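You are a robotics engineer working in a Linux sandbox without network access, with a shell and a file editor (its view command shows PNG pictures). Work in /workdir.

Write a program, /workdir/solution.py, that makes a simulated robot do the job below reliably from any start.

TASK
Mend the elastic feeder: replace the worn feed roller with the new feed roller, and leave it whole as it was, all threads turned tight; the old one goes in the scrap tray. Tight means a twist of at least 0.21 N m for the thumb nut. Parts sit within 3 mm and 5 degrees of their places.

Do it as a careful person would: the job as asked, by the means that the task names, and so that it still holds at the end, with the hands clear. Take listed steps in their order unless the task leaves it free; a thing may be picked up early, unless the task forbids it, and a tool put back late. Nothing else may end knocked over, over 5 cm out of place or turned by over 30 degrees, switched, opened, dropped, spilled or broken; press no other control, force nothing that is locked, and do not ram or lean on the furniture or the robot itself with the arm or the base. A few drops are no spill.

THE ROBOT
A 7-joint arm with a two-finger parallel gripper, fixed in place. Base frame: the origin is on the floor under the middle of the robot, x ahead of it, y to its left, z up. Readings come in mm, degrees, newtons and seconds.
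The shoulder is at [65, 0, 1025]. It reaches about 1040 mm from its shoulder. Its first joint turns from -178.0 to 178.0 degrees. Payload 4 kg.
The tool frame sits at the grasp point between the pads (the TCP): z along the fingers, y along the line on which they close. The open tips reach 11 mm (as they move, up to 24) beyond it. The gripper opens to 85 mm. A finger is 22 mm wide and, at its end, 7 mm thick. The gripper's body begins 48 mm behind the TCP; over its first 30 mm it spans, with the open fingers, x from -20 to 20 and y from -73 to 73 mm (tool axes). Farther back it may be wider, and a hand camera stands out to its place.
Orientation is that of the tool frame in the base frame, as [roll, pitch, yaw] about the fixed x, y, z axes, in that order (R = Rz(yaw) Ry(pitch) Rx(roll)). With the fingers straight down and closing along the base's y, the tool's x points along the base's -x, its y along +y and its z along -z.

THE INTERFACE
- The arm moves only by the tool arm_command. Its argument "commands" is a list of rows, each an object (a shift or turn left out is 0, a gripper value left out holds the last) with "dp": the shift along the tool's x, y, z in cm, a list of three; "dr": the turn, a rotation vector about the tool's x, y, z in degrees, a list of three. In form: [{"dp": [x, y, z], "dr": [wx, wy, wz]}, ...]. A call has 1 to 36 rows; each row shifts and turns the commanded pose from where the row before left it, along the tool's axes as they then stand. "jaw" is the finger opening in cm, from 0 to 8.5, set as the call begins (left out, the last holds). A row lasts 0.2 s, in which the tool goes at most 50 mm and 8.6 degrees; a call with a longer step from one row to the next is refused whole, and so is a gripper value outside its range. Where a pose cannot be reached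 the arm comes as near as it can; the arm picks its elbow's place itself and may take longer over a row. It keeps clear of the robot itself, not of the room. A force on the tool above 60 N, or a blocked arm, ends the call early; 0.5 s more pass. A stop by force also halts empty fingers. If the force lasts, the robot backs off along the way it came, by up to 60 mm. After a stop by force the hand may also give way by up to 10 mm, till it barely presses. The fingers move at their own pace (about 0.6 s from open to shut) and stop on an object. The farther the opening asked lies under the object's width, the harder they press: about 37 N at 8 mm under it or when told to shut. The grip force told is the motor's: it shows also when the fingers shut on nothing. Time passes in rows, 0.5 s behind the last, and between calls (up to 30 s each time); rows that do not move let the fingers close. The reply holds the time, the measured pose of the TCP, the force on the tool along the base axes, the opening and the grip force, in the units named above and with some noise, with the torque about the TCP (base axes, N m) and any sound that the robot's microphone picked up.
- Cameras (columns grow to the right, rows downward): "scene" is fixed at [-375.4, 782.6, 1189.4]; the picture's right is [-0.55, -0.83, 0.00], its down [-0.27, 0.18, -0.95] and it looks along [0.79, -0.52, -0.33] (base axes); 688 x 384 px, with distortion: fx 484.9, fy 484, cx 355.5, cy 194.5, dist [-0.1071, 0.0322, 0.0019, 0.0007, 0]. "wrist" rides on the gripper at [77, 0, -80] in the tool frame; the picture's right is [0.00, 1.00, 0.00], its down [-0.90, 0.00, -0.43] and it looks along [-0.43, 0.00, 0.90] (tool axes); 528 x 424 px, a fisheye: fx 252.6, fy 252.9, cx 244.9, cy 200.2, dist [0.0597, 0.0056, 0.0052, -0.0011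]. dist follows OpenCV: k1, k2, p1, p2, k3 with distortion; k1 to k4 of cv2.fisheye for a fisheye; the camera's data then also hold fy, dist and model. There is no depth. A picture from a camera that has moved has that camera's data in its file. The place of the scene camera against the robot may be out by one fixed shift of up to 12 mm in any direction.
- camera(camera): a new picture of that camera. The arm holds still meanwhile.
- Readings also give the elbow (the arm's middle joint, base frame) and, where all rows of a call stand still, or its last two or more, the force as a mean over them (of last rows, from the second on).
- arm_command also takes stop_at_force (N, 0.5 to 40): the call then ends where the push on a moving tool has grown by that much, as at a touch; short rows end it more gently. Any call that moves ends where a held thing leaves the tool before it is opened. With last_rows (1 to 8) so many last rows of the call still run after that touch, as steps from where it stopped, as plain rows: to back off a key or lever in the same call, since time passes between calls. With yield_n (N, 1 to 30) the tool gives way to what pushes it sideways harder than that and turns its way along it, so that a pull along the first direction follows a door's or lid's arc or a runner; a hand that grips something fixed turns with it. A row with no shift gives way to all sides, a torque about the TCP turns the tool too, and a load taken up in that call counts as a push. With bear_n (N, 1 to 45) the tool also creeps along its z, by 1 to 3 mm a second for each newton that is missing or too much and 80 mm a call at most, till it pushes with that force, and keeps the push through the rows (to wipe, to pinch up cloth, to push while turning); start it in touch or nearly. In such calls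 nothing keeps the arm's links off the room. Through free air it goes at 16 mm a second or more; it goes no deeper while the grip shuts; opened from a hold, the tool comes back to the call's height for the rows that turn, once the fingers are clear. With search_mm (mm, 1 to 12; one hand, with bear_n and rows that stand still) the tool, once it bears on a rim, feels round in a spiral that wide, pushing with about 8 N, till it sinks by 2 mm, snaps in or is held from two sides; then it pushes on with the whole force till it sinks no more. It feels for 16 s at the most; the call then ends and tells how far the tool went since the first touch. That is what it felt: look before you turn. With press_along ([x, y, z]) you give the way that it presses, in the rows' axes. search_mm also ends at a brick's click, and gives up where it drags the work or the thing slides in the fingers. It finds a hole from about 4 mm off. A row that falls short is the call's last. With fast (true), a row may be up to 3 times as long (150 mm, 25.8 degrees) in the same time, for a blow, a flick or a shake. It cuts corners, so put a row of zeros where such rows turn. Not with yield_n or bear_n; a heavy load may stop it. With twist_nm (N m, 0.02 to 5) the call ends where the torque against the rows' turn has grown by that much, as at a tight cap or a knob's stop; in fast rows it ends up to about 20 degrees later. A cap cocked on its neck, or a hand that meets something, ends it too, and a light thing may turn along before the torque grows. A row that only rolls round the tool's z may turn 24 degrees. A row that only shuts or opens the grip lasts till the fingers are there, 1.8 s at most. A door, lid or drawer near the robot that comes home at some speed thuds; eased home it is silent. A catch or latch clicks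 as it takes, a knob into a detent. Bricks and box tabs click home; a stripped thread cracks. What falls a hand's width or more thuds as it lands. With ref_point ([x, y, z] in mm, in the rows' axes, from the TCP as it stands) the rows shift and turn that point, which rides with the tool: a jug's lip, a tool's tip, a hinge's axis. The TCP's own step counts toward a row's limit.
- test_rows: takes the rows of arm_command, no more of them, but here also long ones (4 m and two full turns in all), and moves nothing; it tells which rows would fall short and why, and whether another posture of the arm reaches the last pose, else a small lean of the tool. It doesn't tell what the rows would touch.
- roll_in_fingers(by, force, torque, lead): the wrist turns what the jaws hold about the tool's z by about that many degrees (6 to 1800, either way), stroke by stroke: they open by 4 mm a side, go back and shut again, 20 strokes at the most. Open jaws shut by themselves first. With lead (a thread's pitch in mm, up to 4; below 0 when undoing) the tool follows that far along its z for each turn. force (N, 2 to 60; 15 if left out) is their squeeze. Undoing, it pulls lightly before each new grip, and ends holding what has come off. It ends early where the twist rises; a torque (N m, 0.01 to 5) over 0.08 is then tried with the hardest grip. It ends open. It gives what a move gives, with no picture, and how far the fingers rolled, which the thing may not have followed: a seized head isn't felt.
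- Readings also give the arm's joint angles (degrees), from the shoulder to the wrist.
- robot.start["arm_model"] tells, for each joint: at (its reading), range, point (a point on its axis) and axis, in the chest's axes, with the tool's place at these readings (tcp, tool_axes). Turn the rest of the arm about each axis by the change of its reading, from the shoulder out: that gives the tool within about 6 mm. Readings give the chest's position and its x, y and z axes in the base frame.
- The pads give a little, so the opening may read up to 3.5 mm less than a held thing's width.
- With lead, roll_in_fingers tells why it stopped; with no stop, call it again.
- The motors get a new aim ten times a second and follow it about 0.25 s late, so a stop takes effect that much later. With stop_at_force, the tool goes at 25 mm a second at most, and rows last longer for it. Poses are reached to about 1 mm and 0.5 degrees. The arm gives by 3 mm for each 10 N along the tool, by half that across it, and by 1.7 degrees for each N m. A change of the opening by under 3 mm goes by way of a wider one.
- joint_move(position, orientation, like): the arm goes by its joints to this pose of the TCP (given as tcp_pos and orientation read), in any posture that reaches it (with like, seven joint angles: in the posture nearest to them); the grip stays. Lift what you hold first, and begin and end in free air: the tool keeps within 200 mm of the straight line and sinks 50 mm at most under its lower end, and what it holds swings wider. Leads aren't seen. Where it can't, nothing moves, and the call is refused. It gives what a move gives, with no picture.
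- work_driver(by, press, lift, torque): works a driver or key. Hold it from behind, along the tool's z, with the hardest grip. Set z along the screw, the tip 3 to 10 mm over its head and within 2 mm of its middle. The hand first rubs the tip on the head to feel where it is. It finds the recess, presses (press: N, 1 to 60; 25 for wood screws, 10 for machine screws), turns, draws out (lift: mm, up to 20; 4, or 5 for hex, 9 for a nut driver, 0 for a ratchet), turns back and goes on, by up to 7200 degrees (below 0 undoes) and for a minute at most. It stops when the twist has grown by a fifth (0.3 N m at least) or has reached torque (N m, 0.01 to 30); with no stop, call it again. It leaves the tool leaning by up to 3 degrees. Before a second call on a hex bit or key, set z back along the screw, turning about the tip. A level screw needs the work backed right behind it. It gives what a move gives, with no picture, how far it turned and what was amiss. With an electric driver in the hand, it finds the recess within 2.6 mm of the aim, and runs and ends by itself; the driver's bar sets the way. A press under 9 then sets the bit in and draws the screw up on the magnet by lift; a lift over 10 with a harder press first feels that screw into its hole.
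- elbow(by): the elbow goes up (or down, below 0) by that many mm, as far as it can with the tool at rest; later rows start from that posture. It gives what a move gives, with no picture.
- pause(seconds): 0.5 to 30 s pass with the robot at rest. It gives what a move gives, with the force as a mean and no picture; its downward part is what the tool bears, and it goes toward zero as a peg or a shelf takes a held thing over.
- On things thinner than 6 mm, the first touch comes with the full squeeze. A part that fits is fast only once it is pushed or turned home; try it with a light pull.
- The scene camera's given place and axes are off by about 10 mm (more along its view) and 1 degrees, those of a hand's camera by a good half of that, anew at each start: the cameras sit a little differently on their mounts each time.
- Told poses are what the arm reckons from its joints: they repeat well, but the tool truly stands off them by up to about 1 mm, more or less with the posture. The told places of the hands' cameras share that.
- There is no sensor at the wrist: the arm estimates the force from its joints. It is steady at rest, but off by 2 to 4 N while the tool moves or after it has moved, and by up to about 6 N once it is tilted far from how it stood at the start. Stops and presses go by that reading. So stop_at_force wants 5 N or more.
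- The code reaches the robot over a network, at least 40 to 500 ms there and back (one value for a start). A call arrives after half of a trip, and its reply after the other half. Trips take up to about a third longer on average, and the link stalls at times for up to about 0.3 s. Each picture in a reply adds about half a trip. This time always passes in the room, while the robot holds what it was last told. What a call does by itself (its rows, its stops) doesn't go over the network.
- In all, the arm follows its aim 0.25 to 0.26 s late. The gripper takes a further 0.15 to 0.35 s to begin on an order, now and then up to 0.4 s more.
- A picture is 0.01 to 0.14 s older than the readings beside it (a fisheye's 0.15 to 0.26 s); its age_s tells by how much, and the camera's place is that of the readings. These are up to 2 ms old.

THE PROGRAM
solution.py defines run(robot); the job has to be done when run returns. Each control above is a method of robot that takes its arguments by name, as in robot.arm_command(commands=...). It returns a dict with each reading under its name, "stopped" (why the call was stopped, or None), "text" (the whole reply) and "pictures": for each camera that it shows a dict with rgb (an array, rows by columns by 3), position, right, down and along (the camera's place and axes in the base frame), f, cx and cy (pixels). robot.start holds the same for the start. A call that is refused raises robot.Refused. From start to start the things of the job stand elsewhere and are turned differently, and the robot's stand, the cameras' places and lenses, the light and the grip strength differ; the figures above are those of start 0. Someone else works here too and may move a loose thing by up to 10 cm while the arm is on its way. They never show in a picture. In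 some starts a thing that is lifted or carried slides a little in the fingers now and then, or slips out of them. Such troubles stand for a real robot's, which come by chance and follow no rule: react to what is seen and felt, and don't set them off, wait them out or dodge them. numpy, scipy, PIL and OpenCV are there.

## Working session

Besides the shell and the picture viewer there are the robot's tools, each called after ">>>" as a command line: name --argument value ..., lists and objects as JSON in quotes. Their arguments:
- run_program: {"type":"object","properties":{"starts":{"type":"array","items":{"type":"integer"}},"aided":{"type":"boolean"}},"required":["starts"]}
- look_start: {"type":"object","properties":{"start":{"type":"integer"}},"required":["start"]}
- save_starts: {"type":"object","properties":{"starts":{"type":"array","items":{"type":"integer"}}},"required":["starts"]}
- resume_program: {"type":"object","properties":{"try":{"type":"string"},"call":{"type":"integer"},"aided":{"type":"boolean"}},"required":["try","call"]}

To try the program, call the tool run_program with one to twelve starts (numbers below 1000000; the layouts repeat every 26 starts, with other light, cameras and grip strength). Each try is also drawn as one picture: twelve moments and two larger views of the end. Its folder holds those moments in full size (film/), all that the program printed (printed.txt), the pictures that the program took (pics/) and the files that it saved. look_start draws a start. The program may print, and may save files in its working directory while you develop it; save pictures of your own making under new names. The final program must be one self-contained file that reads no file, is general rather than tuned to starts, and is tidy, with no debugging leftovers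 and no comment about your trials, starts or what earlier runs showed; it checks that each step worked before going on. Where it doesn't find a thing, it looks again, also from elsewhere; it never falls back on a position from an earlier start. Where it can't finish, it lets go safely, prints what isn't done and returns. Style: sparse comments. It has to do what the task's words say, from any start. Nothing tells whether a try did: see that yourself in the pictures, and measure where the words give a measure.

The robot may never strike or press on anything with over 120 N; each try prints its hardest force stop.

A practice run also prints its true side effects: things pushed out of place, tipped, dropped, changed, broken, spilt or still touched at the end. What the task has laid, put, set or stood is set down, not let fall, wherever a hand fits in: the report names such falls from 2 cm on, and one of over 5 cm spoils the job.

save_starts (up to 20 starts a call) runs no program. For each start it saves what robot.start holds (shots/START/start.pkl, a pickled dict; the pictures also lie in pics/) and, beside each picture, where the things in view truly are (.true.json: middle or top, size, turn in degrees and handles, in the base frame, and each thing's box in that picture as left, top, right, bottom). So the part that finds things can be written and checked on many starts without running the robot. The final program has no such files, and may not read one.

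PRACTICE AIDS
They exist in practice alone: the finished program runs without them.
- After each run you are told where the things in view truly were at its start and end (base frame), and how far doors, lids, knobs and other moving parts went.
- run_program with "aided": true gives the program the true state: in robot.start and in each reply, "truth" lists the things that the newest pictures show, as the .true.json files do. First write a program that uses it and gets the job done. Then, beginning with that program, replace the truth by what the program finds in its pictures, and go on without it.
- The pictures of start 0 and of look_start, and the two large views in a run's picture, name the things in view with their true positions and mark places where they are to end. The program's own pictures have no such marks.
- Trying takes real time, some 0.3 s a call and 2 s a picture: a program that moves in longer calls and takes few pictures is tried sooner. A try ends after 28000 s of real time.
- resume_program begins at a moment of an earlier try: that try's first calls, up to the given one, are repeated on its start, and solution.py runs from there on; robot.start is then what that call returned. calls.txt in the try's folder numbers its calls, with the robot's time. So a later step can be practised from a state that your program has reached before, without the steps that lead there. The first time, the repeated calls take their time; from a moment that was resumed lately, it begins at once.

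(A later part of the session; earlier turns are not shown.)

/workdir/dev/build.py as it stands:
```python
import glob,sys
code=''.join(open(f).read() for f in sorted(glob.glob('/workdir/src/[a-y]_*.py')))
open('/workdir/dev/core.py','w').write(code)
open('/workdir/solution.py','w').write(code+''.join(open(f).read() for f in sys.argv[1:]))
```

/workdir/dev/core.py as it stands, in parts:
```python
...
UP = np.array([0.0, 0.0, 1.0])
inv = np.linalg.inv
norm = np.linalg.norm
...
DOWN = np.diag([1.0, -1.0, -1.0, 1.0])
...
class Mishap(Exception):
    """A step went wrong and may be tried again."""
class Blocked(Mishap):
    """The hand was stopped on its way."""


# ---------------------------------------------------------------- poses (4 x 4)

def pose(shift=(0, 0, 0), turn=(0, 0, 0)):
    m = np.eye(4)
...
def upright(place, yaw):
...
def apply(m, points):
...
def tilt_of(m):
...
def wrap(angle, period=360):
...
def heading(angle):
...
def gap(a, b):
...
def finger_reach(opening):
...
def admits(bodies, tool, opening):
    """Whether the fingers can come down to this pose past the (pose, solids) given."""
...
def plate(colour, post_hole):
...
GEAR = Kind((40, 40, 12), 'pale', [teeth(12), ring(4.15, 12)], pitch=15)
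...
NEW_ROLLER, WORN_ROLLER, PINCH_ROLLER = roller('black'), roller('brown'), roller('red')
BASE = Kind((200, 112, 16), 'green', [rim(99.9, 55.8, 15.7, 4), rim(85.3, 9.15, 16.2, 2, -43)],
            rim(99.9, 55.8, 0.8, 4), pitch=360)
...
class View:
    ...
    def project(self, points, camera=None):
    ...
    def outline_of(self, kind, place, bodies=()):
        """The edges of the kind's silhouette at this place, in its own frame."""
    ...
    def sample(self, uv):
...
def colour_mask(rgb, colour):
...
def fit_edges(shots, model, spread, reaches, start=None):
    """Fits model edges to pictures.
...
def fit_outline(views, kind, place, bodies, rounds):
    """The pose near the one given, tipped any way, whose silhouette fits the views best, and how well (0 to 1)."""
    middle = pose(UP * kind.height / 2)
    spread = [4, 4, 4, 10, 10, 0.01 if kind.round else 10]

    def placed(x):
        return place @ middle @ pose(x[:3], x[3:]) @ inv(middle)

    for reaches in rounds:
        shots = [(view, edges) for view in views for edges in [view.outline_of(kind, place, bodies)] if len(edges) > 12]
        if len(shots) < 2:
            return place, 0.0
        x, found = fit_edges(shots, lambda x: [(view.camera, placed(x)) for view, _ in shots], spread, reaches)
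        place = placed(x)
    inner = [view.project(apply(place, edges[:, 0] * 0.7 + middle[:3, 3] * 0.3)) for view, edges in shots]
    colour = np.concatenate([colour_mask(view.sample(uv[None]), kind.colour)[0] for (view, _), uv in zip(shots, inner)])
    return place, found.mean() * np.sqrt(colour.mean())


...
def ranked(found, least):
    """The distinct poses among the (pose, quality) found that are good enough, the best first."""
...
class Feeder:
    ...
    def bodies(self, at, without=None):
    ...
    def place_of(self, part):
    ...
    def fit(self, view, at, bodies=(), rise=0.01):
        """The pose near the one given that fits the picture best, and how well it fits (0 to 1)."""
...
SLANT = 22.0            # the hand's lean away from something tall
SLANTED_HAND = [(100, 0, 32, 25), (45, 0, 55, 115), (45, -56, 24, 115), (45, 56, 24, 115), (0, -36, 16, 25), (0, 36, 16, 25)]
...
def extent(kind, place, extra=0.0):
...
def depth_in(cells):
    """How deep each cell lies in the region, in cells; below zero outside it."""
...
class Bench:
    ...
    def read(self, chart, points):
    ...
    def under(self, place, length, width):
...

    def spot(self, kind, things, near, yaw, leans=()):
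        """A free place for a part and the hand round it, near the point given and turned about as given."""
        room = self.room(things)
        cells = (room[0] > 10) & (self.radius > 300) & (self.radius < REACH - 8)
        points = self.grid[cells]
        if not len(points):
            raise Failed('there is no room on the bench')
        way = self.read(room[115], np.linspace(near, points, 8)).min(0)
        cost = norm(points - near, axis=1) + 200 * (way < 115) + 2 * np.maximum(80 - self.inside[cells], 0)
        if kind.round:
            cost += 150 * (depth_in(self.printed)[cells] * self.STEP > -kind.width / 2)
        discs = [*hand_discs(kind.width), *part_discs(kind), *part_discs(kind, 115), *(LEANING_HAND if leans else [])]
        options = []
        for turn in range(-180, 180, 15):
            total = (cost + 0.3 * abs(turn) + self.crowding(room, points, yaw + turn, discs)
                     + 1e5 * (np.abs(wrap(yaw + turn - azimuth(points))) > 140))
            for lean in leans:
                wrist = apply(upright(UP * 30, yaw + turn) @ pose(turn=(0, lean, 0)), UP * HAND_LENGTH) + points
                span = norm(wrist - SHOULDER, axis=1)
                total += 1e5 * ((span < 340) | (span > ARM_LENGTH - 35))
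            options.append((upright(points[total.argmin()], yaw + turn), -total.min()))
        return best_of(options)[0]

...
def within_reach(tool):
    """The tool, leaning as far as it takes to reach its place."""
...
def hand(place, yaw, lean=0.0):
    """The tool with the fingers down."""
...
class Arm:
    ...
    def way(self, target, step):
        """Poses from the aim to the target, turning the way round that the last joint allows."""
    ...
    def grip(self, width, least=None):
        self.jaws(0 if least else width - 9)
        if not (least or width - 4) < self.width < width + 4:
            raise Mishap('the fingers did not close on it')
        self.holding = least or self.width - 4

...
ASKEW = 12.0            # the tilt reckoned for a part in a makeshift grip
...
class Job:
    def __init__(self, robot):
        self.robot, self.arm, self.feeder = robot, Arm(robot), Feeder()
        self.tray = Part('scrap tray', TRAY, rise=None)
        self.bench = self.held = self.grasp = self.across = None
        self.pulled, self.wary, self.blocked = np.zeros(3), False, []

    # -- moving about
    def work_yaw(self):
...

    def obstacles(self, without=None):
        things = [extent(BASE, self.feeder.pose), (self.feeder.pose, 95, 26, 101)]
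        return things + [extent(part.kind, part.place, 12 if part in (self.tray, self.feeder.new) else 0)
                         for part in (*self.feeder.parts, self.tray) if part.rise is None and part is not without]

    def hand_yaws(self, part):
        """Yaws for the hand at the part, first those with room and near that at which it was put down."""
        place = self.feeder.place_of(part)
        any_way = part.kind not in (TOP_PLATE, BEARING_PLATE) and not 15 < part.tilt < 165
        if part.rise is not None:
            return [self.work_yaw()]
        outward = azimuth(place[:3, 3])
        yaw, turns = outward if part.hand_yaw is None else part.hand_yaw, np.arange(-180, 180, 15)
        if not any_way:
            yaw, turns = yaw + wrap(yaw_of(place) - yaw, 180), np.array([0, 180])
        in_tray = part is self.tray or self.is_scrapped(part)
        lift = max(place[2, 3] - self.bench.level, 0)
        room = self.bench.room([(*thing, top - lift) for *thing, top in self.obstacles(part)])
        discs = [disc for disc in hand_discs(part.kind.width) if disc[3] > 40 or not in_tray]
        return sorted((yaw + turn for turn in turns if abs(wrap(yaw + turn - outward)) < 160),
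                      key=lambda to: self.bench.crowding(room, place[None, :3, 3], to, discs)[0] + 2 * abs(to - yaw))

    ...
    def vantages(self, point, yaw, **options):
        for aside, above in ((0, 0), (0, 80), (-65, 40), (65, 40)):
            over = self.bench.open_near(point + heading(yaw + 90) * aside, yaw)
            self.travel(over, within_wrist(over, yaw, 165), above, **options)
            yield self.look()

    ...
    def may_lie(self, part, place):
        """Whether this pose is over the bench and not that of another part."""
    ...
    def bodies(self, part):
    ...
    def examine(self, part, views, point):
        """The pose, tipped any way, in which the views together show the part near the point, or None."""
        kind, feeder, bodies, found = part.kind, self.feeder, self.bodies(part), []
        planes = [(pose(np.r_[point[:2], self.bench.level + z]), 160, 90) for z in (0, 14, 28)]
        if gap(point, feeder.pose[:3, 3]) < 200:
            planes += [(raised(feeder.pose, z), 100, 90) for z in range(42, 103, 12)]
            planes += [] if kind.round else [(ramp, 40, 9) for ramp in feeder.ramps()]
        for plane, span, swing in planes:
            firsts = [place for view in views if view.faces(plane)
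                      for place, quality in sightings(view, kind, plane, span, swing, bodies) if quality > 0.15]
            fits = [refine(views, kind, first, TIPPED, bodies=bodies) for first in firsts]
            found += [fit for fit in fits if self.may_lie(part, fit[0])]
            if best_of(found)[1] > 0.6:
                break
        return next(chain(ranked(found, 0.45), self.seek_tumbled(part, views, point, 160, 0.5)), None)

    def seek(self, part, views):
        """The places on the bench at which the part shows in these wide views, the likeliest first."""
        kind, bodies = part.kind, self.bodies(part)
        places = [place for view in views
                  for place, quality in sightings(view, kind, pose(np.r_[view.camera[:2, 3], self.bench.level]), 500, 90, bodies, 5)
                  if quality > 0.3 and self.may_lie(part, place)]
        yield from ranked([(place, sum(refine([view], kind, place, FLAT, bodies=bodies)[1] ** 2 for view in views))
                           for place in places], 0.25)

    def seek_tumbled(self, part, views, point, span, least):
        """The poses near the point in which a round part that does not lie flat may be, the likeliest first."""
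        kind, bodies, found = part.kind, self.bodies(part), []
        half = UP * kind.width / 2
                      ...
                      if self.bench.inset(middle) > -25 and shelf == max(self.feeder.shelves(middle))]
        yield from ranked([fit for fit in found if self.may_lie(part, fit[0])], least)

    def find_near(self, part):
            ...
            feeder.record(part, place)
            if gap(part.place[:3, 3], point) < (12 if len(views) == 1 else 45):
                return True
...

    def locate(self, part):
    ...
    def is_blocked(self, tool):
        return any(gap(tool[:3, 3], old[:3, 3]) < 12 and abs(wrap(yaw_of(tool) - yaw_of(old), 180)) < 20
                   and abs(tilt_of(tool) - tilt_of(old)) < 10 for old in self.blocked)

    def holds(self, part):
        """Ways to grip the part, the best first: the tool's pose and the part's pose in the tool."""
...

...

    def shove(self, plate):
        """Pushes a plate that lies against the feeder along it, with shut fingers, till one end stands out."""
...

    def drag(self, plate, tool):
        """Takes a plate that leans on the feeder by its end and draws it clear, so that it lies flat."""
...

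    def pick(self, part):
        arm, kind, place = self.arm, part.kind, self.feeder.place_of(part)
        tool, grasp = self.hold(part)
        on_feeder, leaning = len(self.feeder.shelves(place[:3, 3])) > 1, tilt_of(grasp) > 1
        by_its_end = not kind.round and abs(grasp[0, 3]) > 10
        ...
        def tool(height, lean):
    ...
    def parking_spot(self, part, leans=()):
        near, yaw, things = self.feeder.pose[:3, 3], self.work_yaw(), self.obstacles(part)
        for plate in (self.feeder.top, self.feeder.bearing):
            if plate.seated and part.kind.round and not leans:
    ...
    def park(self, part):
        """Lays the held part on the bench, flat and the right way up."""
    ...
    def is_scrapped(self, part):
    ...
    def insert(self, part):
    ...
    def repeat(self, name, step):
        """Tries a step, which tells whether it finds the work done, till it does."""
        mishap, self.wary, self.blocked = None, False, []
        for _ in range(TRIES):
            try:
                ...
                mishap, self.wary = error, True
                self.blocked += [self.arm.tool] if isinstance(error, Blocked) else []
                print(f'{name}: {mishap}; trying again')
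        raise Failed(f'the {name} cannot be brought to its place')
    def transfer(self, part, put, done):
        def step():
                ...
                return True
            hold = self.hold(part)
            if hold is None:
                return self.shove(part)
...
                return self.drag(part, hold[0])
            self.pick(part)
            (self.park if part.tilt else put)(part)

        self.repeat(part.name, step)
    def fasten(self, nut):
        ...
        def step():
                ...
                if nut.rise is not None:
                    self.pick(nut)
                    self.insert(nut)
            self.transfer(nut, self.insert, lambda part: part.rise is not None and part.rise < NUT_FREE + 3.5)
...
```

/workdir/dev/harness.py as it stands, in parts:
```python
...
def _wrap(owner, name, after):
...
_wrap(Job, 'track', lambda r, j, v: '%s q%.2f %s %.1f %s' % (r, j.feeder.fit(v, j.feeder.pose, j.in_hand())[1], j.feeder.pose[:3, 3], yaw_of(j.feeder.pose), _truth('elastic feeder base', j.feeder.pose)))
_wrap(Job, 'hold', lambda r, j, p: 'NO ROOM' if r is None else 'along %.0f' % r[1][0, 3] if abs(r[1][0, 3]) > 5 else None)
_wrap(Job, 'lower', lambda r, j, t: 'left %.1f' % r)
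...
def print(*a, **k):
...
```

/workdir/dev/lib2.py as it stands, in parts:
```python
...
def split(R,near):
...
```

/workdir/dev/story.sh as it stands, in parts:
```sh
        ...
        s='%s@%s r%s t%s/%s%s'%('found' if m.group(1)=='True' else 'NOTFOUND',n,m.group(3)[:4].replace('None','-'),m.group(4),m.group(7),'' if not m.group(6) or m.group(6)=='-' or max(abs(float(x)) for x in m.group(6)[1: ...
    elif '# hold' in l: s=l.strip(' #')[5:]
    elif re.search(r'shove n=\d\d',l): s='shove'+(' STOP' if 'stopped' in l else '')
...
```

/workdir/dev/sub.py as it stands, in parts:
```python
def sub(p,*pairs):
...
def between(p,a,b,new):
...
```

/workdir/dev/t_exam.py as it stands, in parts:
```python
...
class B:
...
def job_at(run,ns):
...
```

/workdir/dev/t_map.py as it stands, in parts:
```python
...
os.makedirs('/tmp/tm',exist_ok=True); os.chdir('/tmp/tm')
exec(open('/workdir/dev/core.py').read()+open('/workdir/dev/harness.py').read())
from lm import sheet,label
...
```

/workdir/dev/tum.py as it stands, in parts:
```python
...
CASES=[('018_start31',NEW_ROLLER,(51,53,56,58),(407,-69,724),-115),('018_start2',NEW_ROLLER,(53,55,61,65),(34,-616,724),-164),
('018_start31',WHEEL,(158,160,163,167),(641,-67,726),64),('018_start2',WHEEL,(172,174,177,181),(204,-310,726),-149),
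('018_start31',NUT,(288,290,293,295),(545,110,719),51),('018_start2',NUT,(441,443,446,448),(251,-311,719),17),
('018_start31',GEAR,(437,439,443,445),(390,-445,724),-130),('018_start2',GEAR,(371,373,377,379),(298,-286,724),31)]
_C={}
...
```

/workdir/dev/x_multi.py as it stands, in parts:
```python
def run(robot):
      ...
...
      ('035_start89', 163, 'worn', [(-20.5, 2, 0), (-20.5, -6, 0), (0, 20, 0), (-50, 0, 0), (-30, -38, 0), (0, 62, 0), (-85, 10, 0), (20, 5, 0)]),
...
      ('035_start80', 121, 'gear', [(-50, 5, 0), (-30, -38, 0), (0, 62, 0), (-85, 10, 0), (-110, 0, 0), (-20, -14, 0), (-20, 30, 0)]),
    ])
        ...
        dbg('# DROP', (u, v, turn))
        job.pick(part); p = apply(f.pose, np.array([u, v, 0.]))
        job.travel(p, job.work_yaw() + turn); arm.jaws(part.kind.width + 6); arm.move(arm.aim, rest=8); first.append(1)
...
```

```bash
cd /workdir; cat > dev/t_tum2.py <<'E'
from t_exam import *
import pickle
B.inset=lambda s,p: 100.
C=[(r,k,ns,c) for r,k,ns,c,_ in CASES]+[('044_start80',GEAR,ns,(284,-578,724)) for ns in ((207,209,212,216),(264,266,269,271),(102,104,107,109),(112,114,117,119),(122,124,127,129),(197,199,202,204))]+\
 [('045_start89',WORN_ROLLER,ns,c) for c,l in (((655,84,730),((44,47,50,52),(55,57,60,62),(85,87,90,92),(131,133,136,138))),(None,((151,153,156,158),(226,228,231,233),(237,239,242,244),(258,260,263,265),(459,461,464,466))),((673,-67,727),((607,609,612,614),(619,621,625,627),(650,652,655,657)))) for ns in l]
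def detail(V,kind,place,bodies):
    out=[]; mid=UP*kind.height/2
    for v in V:
        e=v.outline_of(kind,place,bodies)
        if len(e)<=12: continue
        x,found=fit_edges([(v,e)],lambda x:[(v.camera,place@pose(x[:3],x[3:]))],[1e-3]*6,[1.5])
        col=colour_mask(v.sample(v.project(apply(place,e[:,0]*.7+mid*.3))[None]),kind.colour).mean()
        out.append('%2.0f/%2.0f'%(min(found.mean()*100,99),min(col*100,99)))
    return ' '.join(out)
if __name__=='__main__':
  last=None
  for run,kind,ns,c in C[int(sys.argv[1])::2]:
    if run!=last: tum._C.clear(); last=run
    j,V=job_at(run,ns); parts=[p for p in j.feeder.parts if p.kind is kind]
    point=V[0].tool[:3,3]; part=min(parts,key=lambda p:(p.rise is not None,gap(j.feeder.place_of(p)[:3,3],point)))
    if c is None: c=[t['centre'] for v in V for t in v.truth if t['name']==part.name][0]
    part.rise=None; part.place=pose(point); LOG=[]; t=time.time(); import t_exam; t_exam.LOG=[]
    P=list(j.seek_tumbled(part,V,point,160,0.15)); bodies=j.bodies(part)
    print(run[:3],ns[0],part.name[:6],'d%.0f'%gap(point,c),'%.0fs'%(time.time()-t))
    for i,p in enumerate(P):
        e=norm(apply(p,UP*kind.height/2)-c)
        if i<2 or e<10: print('   ',i,'TRUE' if e<10 else '    ','e%.0f t%.0f q%.2f'%(e,tilt_of(p),fit_outline(V,kind,p,bodies,[(1.5,)])[1]),detail(V,kind,p,bodies),flush=True)
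E
python dev/build.py; cd dev; (python t_tum2.py 0 > /tmp/a.txt 2>&1 &  python t_tum2.py 1 > /tmp/b.txt 2>&1; wait); cat /tmp/a.txt /tmp/b.txt
```

```text
018 51 new fe d15 4s
    0 TRUE e5 t85 q0.61 61/99 63/99 65/98 57/93
    1      e123 t88 q0.30 28/99 37/99 27/85
018 158 hand w d17 3s
    0 TRUE e5 t89 q0.63 66/99 67/99 72/99 55/80
    1      e206 t52 q0.32 47/30 53/18 41/51 49/85
018 288 thumb  d12 1s
    0 TRUE e6 t85 q0.68 68/98 69/99 74/75 71/95
018 437 gear d15 3s
    0 TRUE e6 t89 q0.56 61/99 54/99 62/99 49/99
    1      e129 t38 q0.37 44/99 51/99 21/88
044 207 gear d33 4s
    0      e52 t43 q0.42 43/99 50/99 42/99 31/99
    1 TRUE e6 t86 q0.39 36/98 42/85 48/99 43/65
044 102 gear d211 5s
    0      e334 t50 q0.62 37/99 65/99 47/99 81/99
    1      e325 t51 q0.61 35/99 76/99 73/99
044 122 gear d287 4s
    0      e292 t74 q0.57 39/88 66/95 69/95 59/99
    1      e274 t62 q0.48 48/88 35/99 54/65 69/95
045 44 worn f d61 3s
    0 TRUE e4 t48 q0.61 67/92 70/90 64/78 63/88
045 85 worn f d7 3s
    0 TRUE e3 t10 q0.41 57/67 49/70 46/76 40/71
    1      e98 t90 q0.21 56/10 56/25 14/54 31/26
045 151 worn f d21 3s
    0 TRUE e1 t85 q0.60 59/89 67/99 64/81 68/83
    1      e213 t41 q0.37 43/78 44/63 57/65 36/67
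045 237 worn f d3 3s
    0 TRUE e6 t85 q0.50 38/98 48/94 58/99 57/94
    1      e21 t86 q0.23 36/43 38/37 32/39 40/41
045 459 worn f d10 3s
    0      e114 t42 q0.16 45/11 52/26 32/ 3
    1      e18 t59 q0.16 27/38 27/41 25/38 25/36
045 619 worn f d1 3s
    0      e17 t33 q0.29 43/35 48/51 52/37 35/42
    1      e15 t78 q0.21 29/33 43/33 33/35 40/30
018 53 new fe d16 4s
    0 TRUE e1 t83 q0.74 74/98 75/99 72/98 74/99
    1      e198 t88 q0.19 34/36 32/35 36/31 33/28
018 172 hand w d17 4s
    0 TRUE e1 t89 q0.68 68/99 66/99 60/99 77/99
    1      e114 t66 q0.33 33/99 38/99 30/99 30/99
018 441 thumb  d58 3s
    0 TRUE e1 t88 q0.56 82/52 78/57 68/52 71/57
    1      e139 t49 q0.39 35/92 38/99 45/99
018 371 gear d13 4s
    0 TRUE e6 t89 q0.65 69/99 71/99 52/99 67/99
    1      e173 t87 q0.53 40/99 55/99 55/79 67/99
044 264 gear d247 3s
    0      e327 t45 q0.43 36/99 34/99 59/99 51/99
    1      e282 t58 q0.43 52/99 39/99 35/99 48/99
044 112 gear d336 4s
    0      e284 t51 q0.55 46/88 75/99 50/78
    1      e292 t63 q0.52 67/99 54/67 57/82
044 197 gear d257 3s
    0      e323 t62 q0.44 39/99 42/99 42/91 54/99
    1      e281 t59 q0.40 41/99 35/99 35/99 47/99
045 55 worn f d3 3s
    0      e15 t34 q0.36 41/60 40/69 39/51 58/76
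    1      e12 t55 q0.26 39/41 37/43 36/45 39/59
045 131 worn f d5 3s
    0 TRUE e6 t84 q0.58 59/99 66/99 61/90 51/99
    1      e14 t86 q0.22 33/56 35/48 31/43 28/44
045 226 worn f d80 3s
    0 TRUE e4 t86 q0.57 63/99 61/99 67/72 51/81
    1      e150 t89 q0.16 38/23 34/18 37/21 34/15
045 258 worn f d1 3s
    0 TRUE e7 t82 q0.46 40/99 49/81 52/99 55/78
    1      e16 t87 q0.26 41/35 44/35 42/35 48/37
045 607 worn f d71 3s
    0 TRUE e2 t73 q0.68 68/99 76/91 73/81 66/99
    1      e228 t87 q0.29 47/54 44/49 36/49
045 650 worn f d2 3s
    0      e15 t44 q0.29 46/41 50/48 46/35 38/43
    1      e13 t77 q0.22 33/33 43/35 38/37 38/33
```

```bash
cd /workdir; python - <<'E'
import sys; sys.path.insert(0,'dev')
from sub import *
sub('a_geometry.py',('''    """The hand was stopped on its way."""
''','''    """The hand was stopped on its way."""


class Missed(Mishap):
    """The fingers did not close on the part."""
'''))
sub('e_arm.py',("raise Mishap('the fingers did not close on it')","raise Missed('the fingers did not close on it')"))
sub('b_vision.py',
('''    return place, found.mean() * np.sqrt(colour.mean())
''','''    shares = [share.mean() for share in np.split(found, np.cumsum([len(edges) for _, edges in shots])[:-1])]
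    return place, np.mean([*shares, min(shares), min(shares)]) * np.sqrt(colour.mean())
'''))
sub('d_bench.py',
('''    def spot(self, kind, things, near, yaw, leans=()):
        """A free place for a part and the hand round it, near the point given and turned about as given."""
        room = self.room(things)
''','''    def spot(self, kind, things, feeder, yaw, leans=()):
        """A free place for a part and the hand round it, a hand's width from the feeder and turned about as given."""
        room, near = self.room(things), feeder[:3, 3]
'''),
('''        cost = norm(points - near, axis=1) + 200 * (way < 115) + 2 * np.maximum(80 - self.inside[cells], 0)
''','''        apart = -depth_in(self.under(*extent(BASE, feeder)[:3]))[cells] * self.STEP - kind.width / 2
        cost = (norm(points - near, axis=1) + 3 * np.maximum(70 - apart, 0) + 200 * (way < 115)
                + 4 * np.maximum(80 - self.inside[cells], 0))
'''))
sub('g_job.py',
('''        self.pulled, self.wary, self.blocked = np.zeros(3), False, []
''','''        self.pulled, self.wary, self.mishaps = np.zeros(3), False, []
'''),
('''        mishap, self.wary, self.blocked = None, False, []
''','''        mishap, self.wary, self.mishaps = None, False, []
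'''),
('''                self.blocked += [self.arm.tool] if isinstance(error, Blocked) else []
''','''                self.mishaps.append((error, self.arm.tool))
'''),
('''        yaw, turns = outward if part.hand_yaw is None else part.hand_yaw, np.arange(-180, 180, 15)
''','''        yaw = outward + wrap(self.work_yaw() - outward, 15) if part.hand_yaw is None else part.hand_yaw
        turns = np.arange(-180, 180, 15)
'''),
('''(-65, 40), (65, 40)''','''(-95, 40), (95, 40)'''),
('''(12 if len(views) == 1 else 45)''','''(12 if len(views) == 1 else 100 if part.tilt else 45)'''),
('''self.seek_tumbled(part, views, point, 160, 0.5)''','''self.seek_tumbled(part, views, point, 160, 0.46)'''),
('''        yield from ranked([fit for fit in found if self.may_lie(part, fit[0])], least)
''','''        yield from ranked([(place, quality) for place, quality in found if self.may_lie(part, place)
                           and all(gap(place[:3, 3], tool[:3, 3]) > 30 for tool in self.tools_at(Missed))], least)
'''),
('''                  if quality > 0.3 and self.may_lie(part, place)]
''','''                  if quality > 0.3 and self.may_lie(part, place)
                  and all(gap(place[:3, 3], other.place[:3, 3]) > 25 for other in self.loose(part) if other.kind.round)]
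'''),
('''    def obstacles(self, without=None):
        things = [extent(BASE, self.feeder.pose), (self.feeder.pose, 95, 26, 101)]
        return things + [extent(part.kind, part.place, 12 if part in (self.tray, self.feeder.new) else 0)
                         for part in (*self.feeder.parts, self.tray) if part.rise is None and part is not without]
''','''    def loose(self, *without):
        """The things that are known to lie about."""
        return [part for part in (*self.feeder.parts, self.tray)
                if part.rise is None and part.place is not None and part not in without]

    def obstacles(self, without=None):
        return [extent(BASE, self.feeder.pose), (self.feeder.pose, 95, 26, 101),
                *(extent(part.kind, part.place, 12 * (part in (self.tray, self.feeder.new))) for part in self.loose(without))]

    def tools_at(self, kind):
        """Where the tool was at the mishaps of this kind in the present step."""
        return [tool for error, tool in self.mishaps if isinstance(error, kind)]
'''),
('''tilt_of(old)) < 10 for old in self.blocked)''','''tilt_of(old)) < 10 for old in self.tools_at(Blocked))'''),
('''        near, yaw, things = self.feeder.pose[:3, 3], self.work_yaw(), self.obstacles(part)
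''','''        near, yaw, things = self.feeder.pose, self.work_yaw(), self.obstacles(part)
'''))
between('g_job.py','''    def holds(self, part):''','''    def shove(''','''    def round_holds(self, part, depth):
        """Upright grips, and slanted ones for a part that lies beside something tall."""
        kind, point, yaws = part.kind, self.feeder.place_of(part)[:3, 3], self.hand_yaws(part)
        holds = [(hand(point + UP * depth, yaw), pose(UP * depth) @ DOWN) for yaw in yaws]
        if part.rise is not None or part.tilt:
            return holds
        crowding = partial(self.bench.crowding, self.bench.room(self.obstacles(part)), point[None], discs=SLANTED_HAND)
        grasp = DOWN @ pose(-UP * finger_reach(kind.width)) @ pose(turn=(0, -SLANT, 0)) @ pose(-UP * (kind.bite + 4))
        slanted = [(within_reach(upright(point, yaw) @ inv(grasp)), grasp) for yaw in sorted(yaws, key=crowding)[:4]]
        tall = any(gap(old[:3, 3], point) < 12 and old[2, 3] > point[2] + 70 for old in self.tools_at(Blocked))
        return slanted + holds if tall else holds + slanted

    def plate_holds(self, plate, depth):
        """Grips across a loose plate, from its middle to its ends."""
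        kind, place, yaw = plate.kind, plate.place, self.hand_yaws(plate)[0]
        offsets = (80, 60, 40, 20) if self.tools_at(Blocked) else (20, 40, 60, 80)
        for along in (0, *np.ravel([(-offset, offset) for offset in offsets])):
            sides = apply(place, np.array([(along, side * kind.width / 2, kind.height / 2) for side in (-1, 1)]))
            point = np.r_[sides.mean(0)[:2], max(sides[:, 2].min() - kind.height / 2, self.bench.level)]
            yield hand(point + UP * depth, yaw), pose(((place[:3, 3] - point) @ heading(yaw), 0, depth)) @ DOWN

    def holds(self, part):
        """Ways to grip the part, as the tool's pose and the part's pose in the tool; the best first, those blocked last."""
        kind = part.kind
        depth = min(kind.depth, kind.height / 2 - 3 + finger_reach(kind.width)) if part.tilt else kind.depth
        holds = self.round_holds if kind.round or part.rise is not None else self.plate_holds
        return sorted(holds(part, depth), key=lambda hold: self.is_blocked(hold[0]))

    def roomy_hold(self, part, without=None):
        """The best grip, not yet found blocked, that has room for the fingers."""
        bodies = self.feeder.bodies(self.feeder.pose) + [(other.place, other.kind.solids) for other in self.loose(part, without)]
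        return next((hold for hold in self.holds(part)
                     if not self.is_blocked(hold[0]) and admits(bodies, hold[0], part.kind.width + 14)), None)

    def gain_hold(self, part):
        """A grip for the part; None after a move that makes room for one."""
        hold = self.holds(part)[0] if part.rise is not None else self.roomy_hold(part)
        if hold is None:
            if not part.kind.round and gap(part.place[:3, 3], self.feeder.pose[:3, 3]) < 140:
                return self.shove(part)
            for other in self.loose(part, self.tray):
                if not (other.tilt or self.is_scrapped(other)) and self.roomy_hold(part, other) and self.roomy_hold(other):
                    self.locate(other)
                    self.pick(other, self.roomy_hold(other) or self.holds(other)[0])
                    return self.park(other)
            hold = self.holds(part)[0]
        if part.tilt > ASKEW and abs(hold[1][0, 3]) > 30 and hold[0][2, 3] < self.bench.level + 45:
            return self.drag(part, hold[0])
        return hold

''')
sub('g_job.py',
('''    def pick(self, part):
        arm, kind, place = self.arm, part.kind, self.feeder.place_of(part)
        tool, grasp = self.hold(part)
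''','''    def pick(self, part, hold):
        arm, kind, place, (tool, grasp) = self.arm, part.kind, self.feeder.place_of(part), hold
'''),
('''            hold = self.hold(part)
            if hold is None:
                return self.shove(part)
            if part.tilt > ASKEW and abs(hold[1][0, 3]) > 30 and hold[0][2, 3] < self.bench.level + 45:
                return self.drag(part, hold[0])
            self.pick(part)
            (self.park if part.tilt else put)(part)
''','''            hold = self.gain_hold(part)
            if hold:
                self.pick(part, hold)
                (self.park if part.tilt else put)(part)
'''),
('''                    self.pick(nut)
''','''                    self.pick(nut, self.holds(nut)[0])
'''))
s=open('dev/harness.py').read()
s=s.replace("""_wrap(Job, 'hold', lambda r, j, p: 'NO ROOM' if r is None else 'along %.0f' % r[1][0, 3] if abs(r[1][0, 3]) > 5 else None)""","""_wrap(Job, 'gain_hold', lambda r, j, p: 'MADE ROOM' if r is None else 'along %.0f' % r[1][0, 3] if abs(r[1][0, 3]) > 5 else None)""")
open('dev/harness.py','w').write(s)
s=open('dev/story.sh').read()
s=s.replace("""elif '# hold' in l: s=l.strip(' #')[5:]""","""elif '# gain_hold' in l: s=l.strip(' #')[10:]""")
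open('dev/story.sh','w').write(s)
s=open('dev/x_multi.py').read()
s=s.replace("job.pick(part);","job.pick(part, job.holds(part)[0]);").replace("[(-50, 5, 0), (-30, -38, 0), (0, 62, 0), (-85, 10, 0), (-110, 0, 0), (-20, -14, 0), (-20, 30, 0)]","[(-30, -38, 0), (0, 62, 0), (-85, 10, 0), (-110, 0, 0), (-20, -14, 0), (-20, 30, 0), (-20, -25, 0), (-20, 8, 0)]")
s=s.replace("[(-20.5, 2, 0), (-20.5, -6, 0), (0, 20, 0), (-50, 0, 0), (-30, -38, 0), (0, 62, 0), (-85, 10, 0), (20, 5, 0)]","[(-20.5, -6, 0), (20, 5, 0), (0, 20, 0), (0, 62, 0), (-20, 12, 0), (-70, -8, 0)]")
open('dev/x_multi.py','w').write(s)
E
grep -n "self.blocked" src/*.py; echo 5 > dev/case_multi.txt; python dev/build.py dev/harness.py dev/x_multi.py; python -m pyflakes dev/core.py
```

```text
python3.13: No module named pyflakes
```

```bash
cd /workdir && cat dev/case_multi.txt && cat dev/x_multi.py && wc -l src/*.py
```

```text
5
def run(robot):
    R, call, which, drops = next_case('multi', [
      ('035_start80', 107, 'top', [(40, 25, -30), (0, 0.8, 0), (120, 10, 60), (-40, 25, 30), (2, 3, 0), (0, 0, 90)]),
      ('035_start89', 148, 'bearing', [(0, 38, 0), (12, -55, -20), (30, 20, 35), (-110, 0, 10), (0, 1, 0), (0, -5, 90)]),
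      ('035_start80', 121, 'gear', [(-20.5, 1.5, 0), (-20.5, -4, 0), (-10, 20, 0), (-50, 5, 0), (-30, -38, 0), (0, 62, 0), (-85, 10, 0), (-110, 0, 0)]),
      ('035_start89', 163, 'worn', [(-20.5, -6, 0), (20, 5, 0), (0, 20, 0), (0, 62, 0), (-20, 12, 0), (-70, -8, 0)]),
      ('035_start80', 30, 'wheel', [(-20.5, 2, 0), (-20.5, -6, 0), (0, 20, 0), (30, 0, 0), (-30, -38, 0), (0, 62, 0), (-70, 10, 0), (-115, 5, 0)]),
      ('035_start80', 121, 'gear', [(-30, -38, 0), (0, 62, 0), (-85, 10, 0), (-110, 0, 0), (-20, -14, 0), (-20, 30, 0), (-20, -25, 0), (-20, 8, 0)]),
    ])
    job = restore(robot, R, call); f, arm = job.feeder, job.arm
    part = f.gears[0] if which == 'gear' else getattr(f, which)
    first = []; bring = job.bring_near
    def once():
        if first: first.pop(); raise Mishap('test')
        bring()
    job.bring_near = once
    for u, v, turn in drops:
        dbg('# DROP', (u, v, turn))
        job.pick(part, job.holds(part)[0]); p = apply(f.pose, np.array([u, v, 0.]))
        job.travel(p, job.work_yaw() + turn); arm.jaws(part.kind.width + 6); arm.move(arm.aim, rest=8); first.append(1)
        try: job.transfer(part, job.insert, lambda part: part.seated)
        except Failed as e: print(e); break
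        finally: dbg('# END', T(job, part.name))
  196 src/a_geometry.py
  320 src/b_vision.py
  104 src/c_feeder.py
  154 src/d_bench.py
  155 src/e_arm.py
  121 src/f_setup.py
  677 src/g_job.py
 1727 total
```

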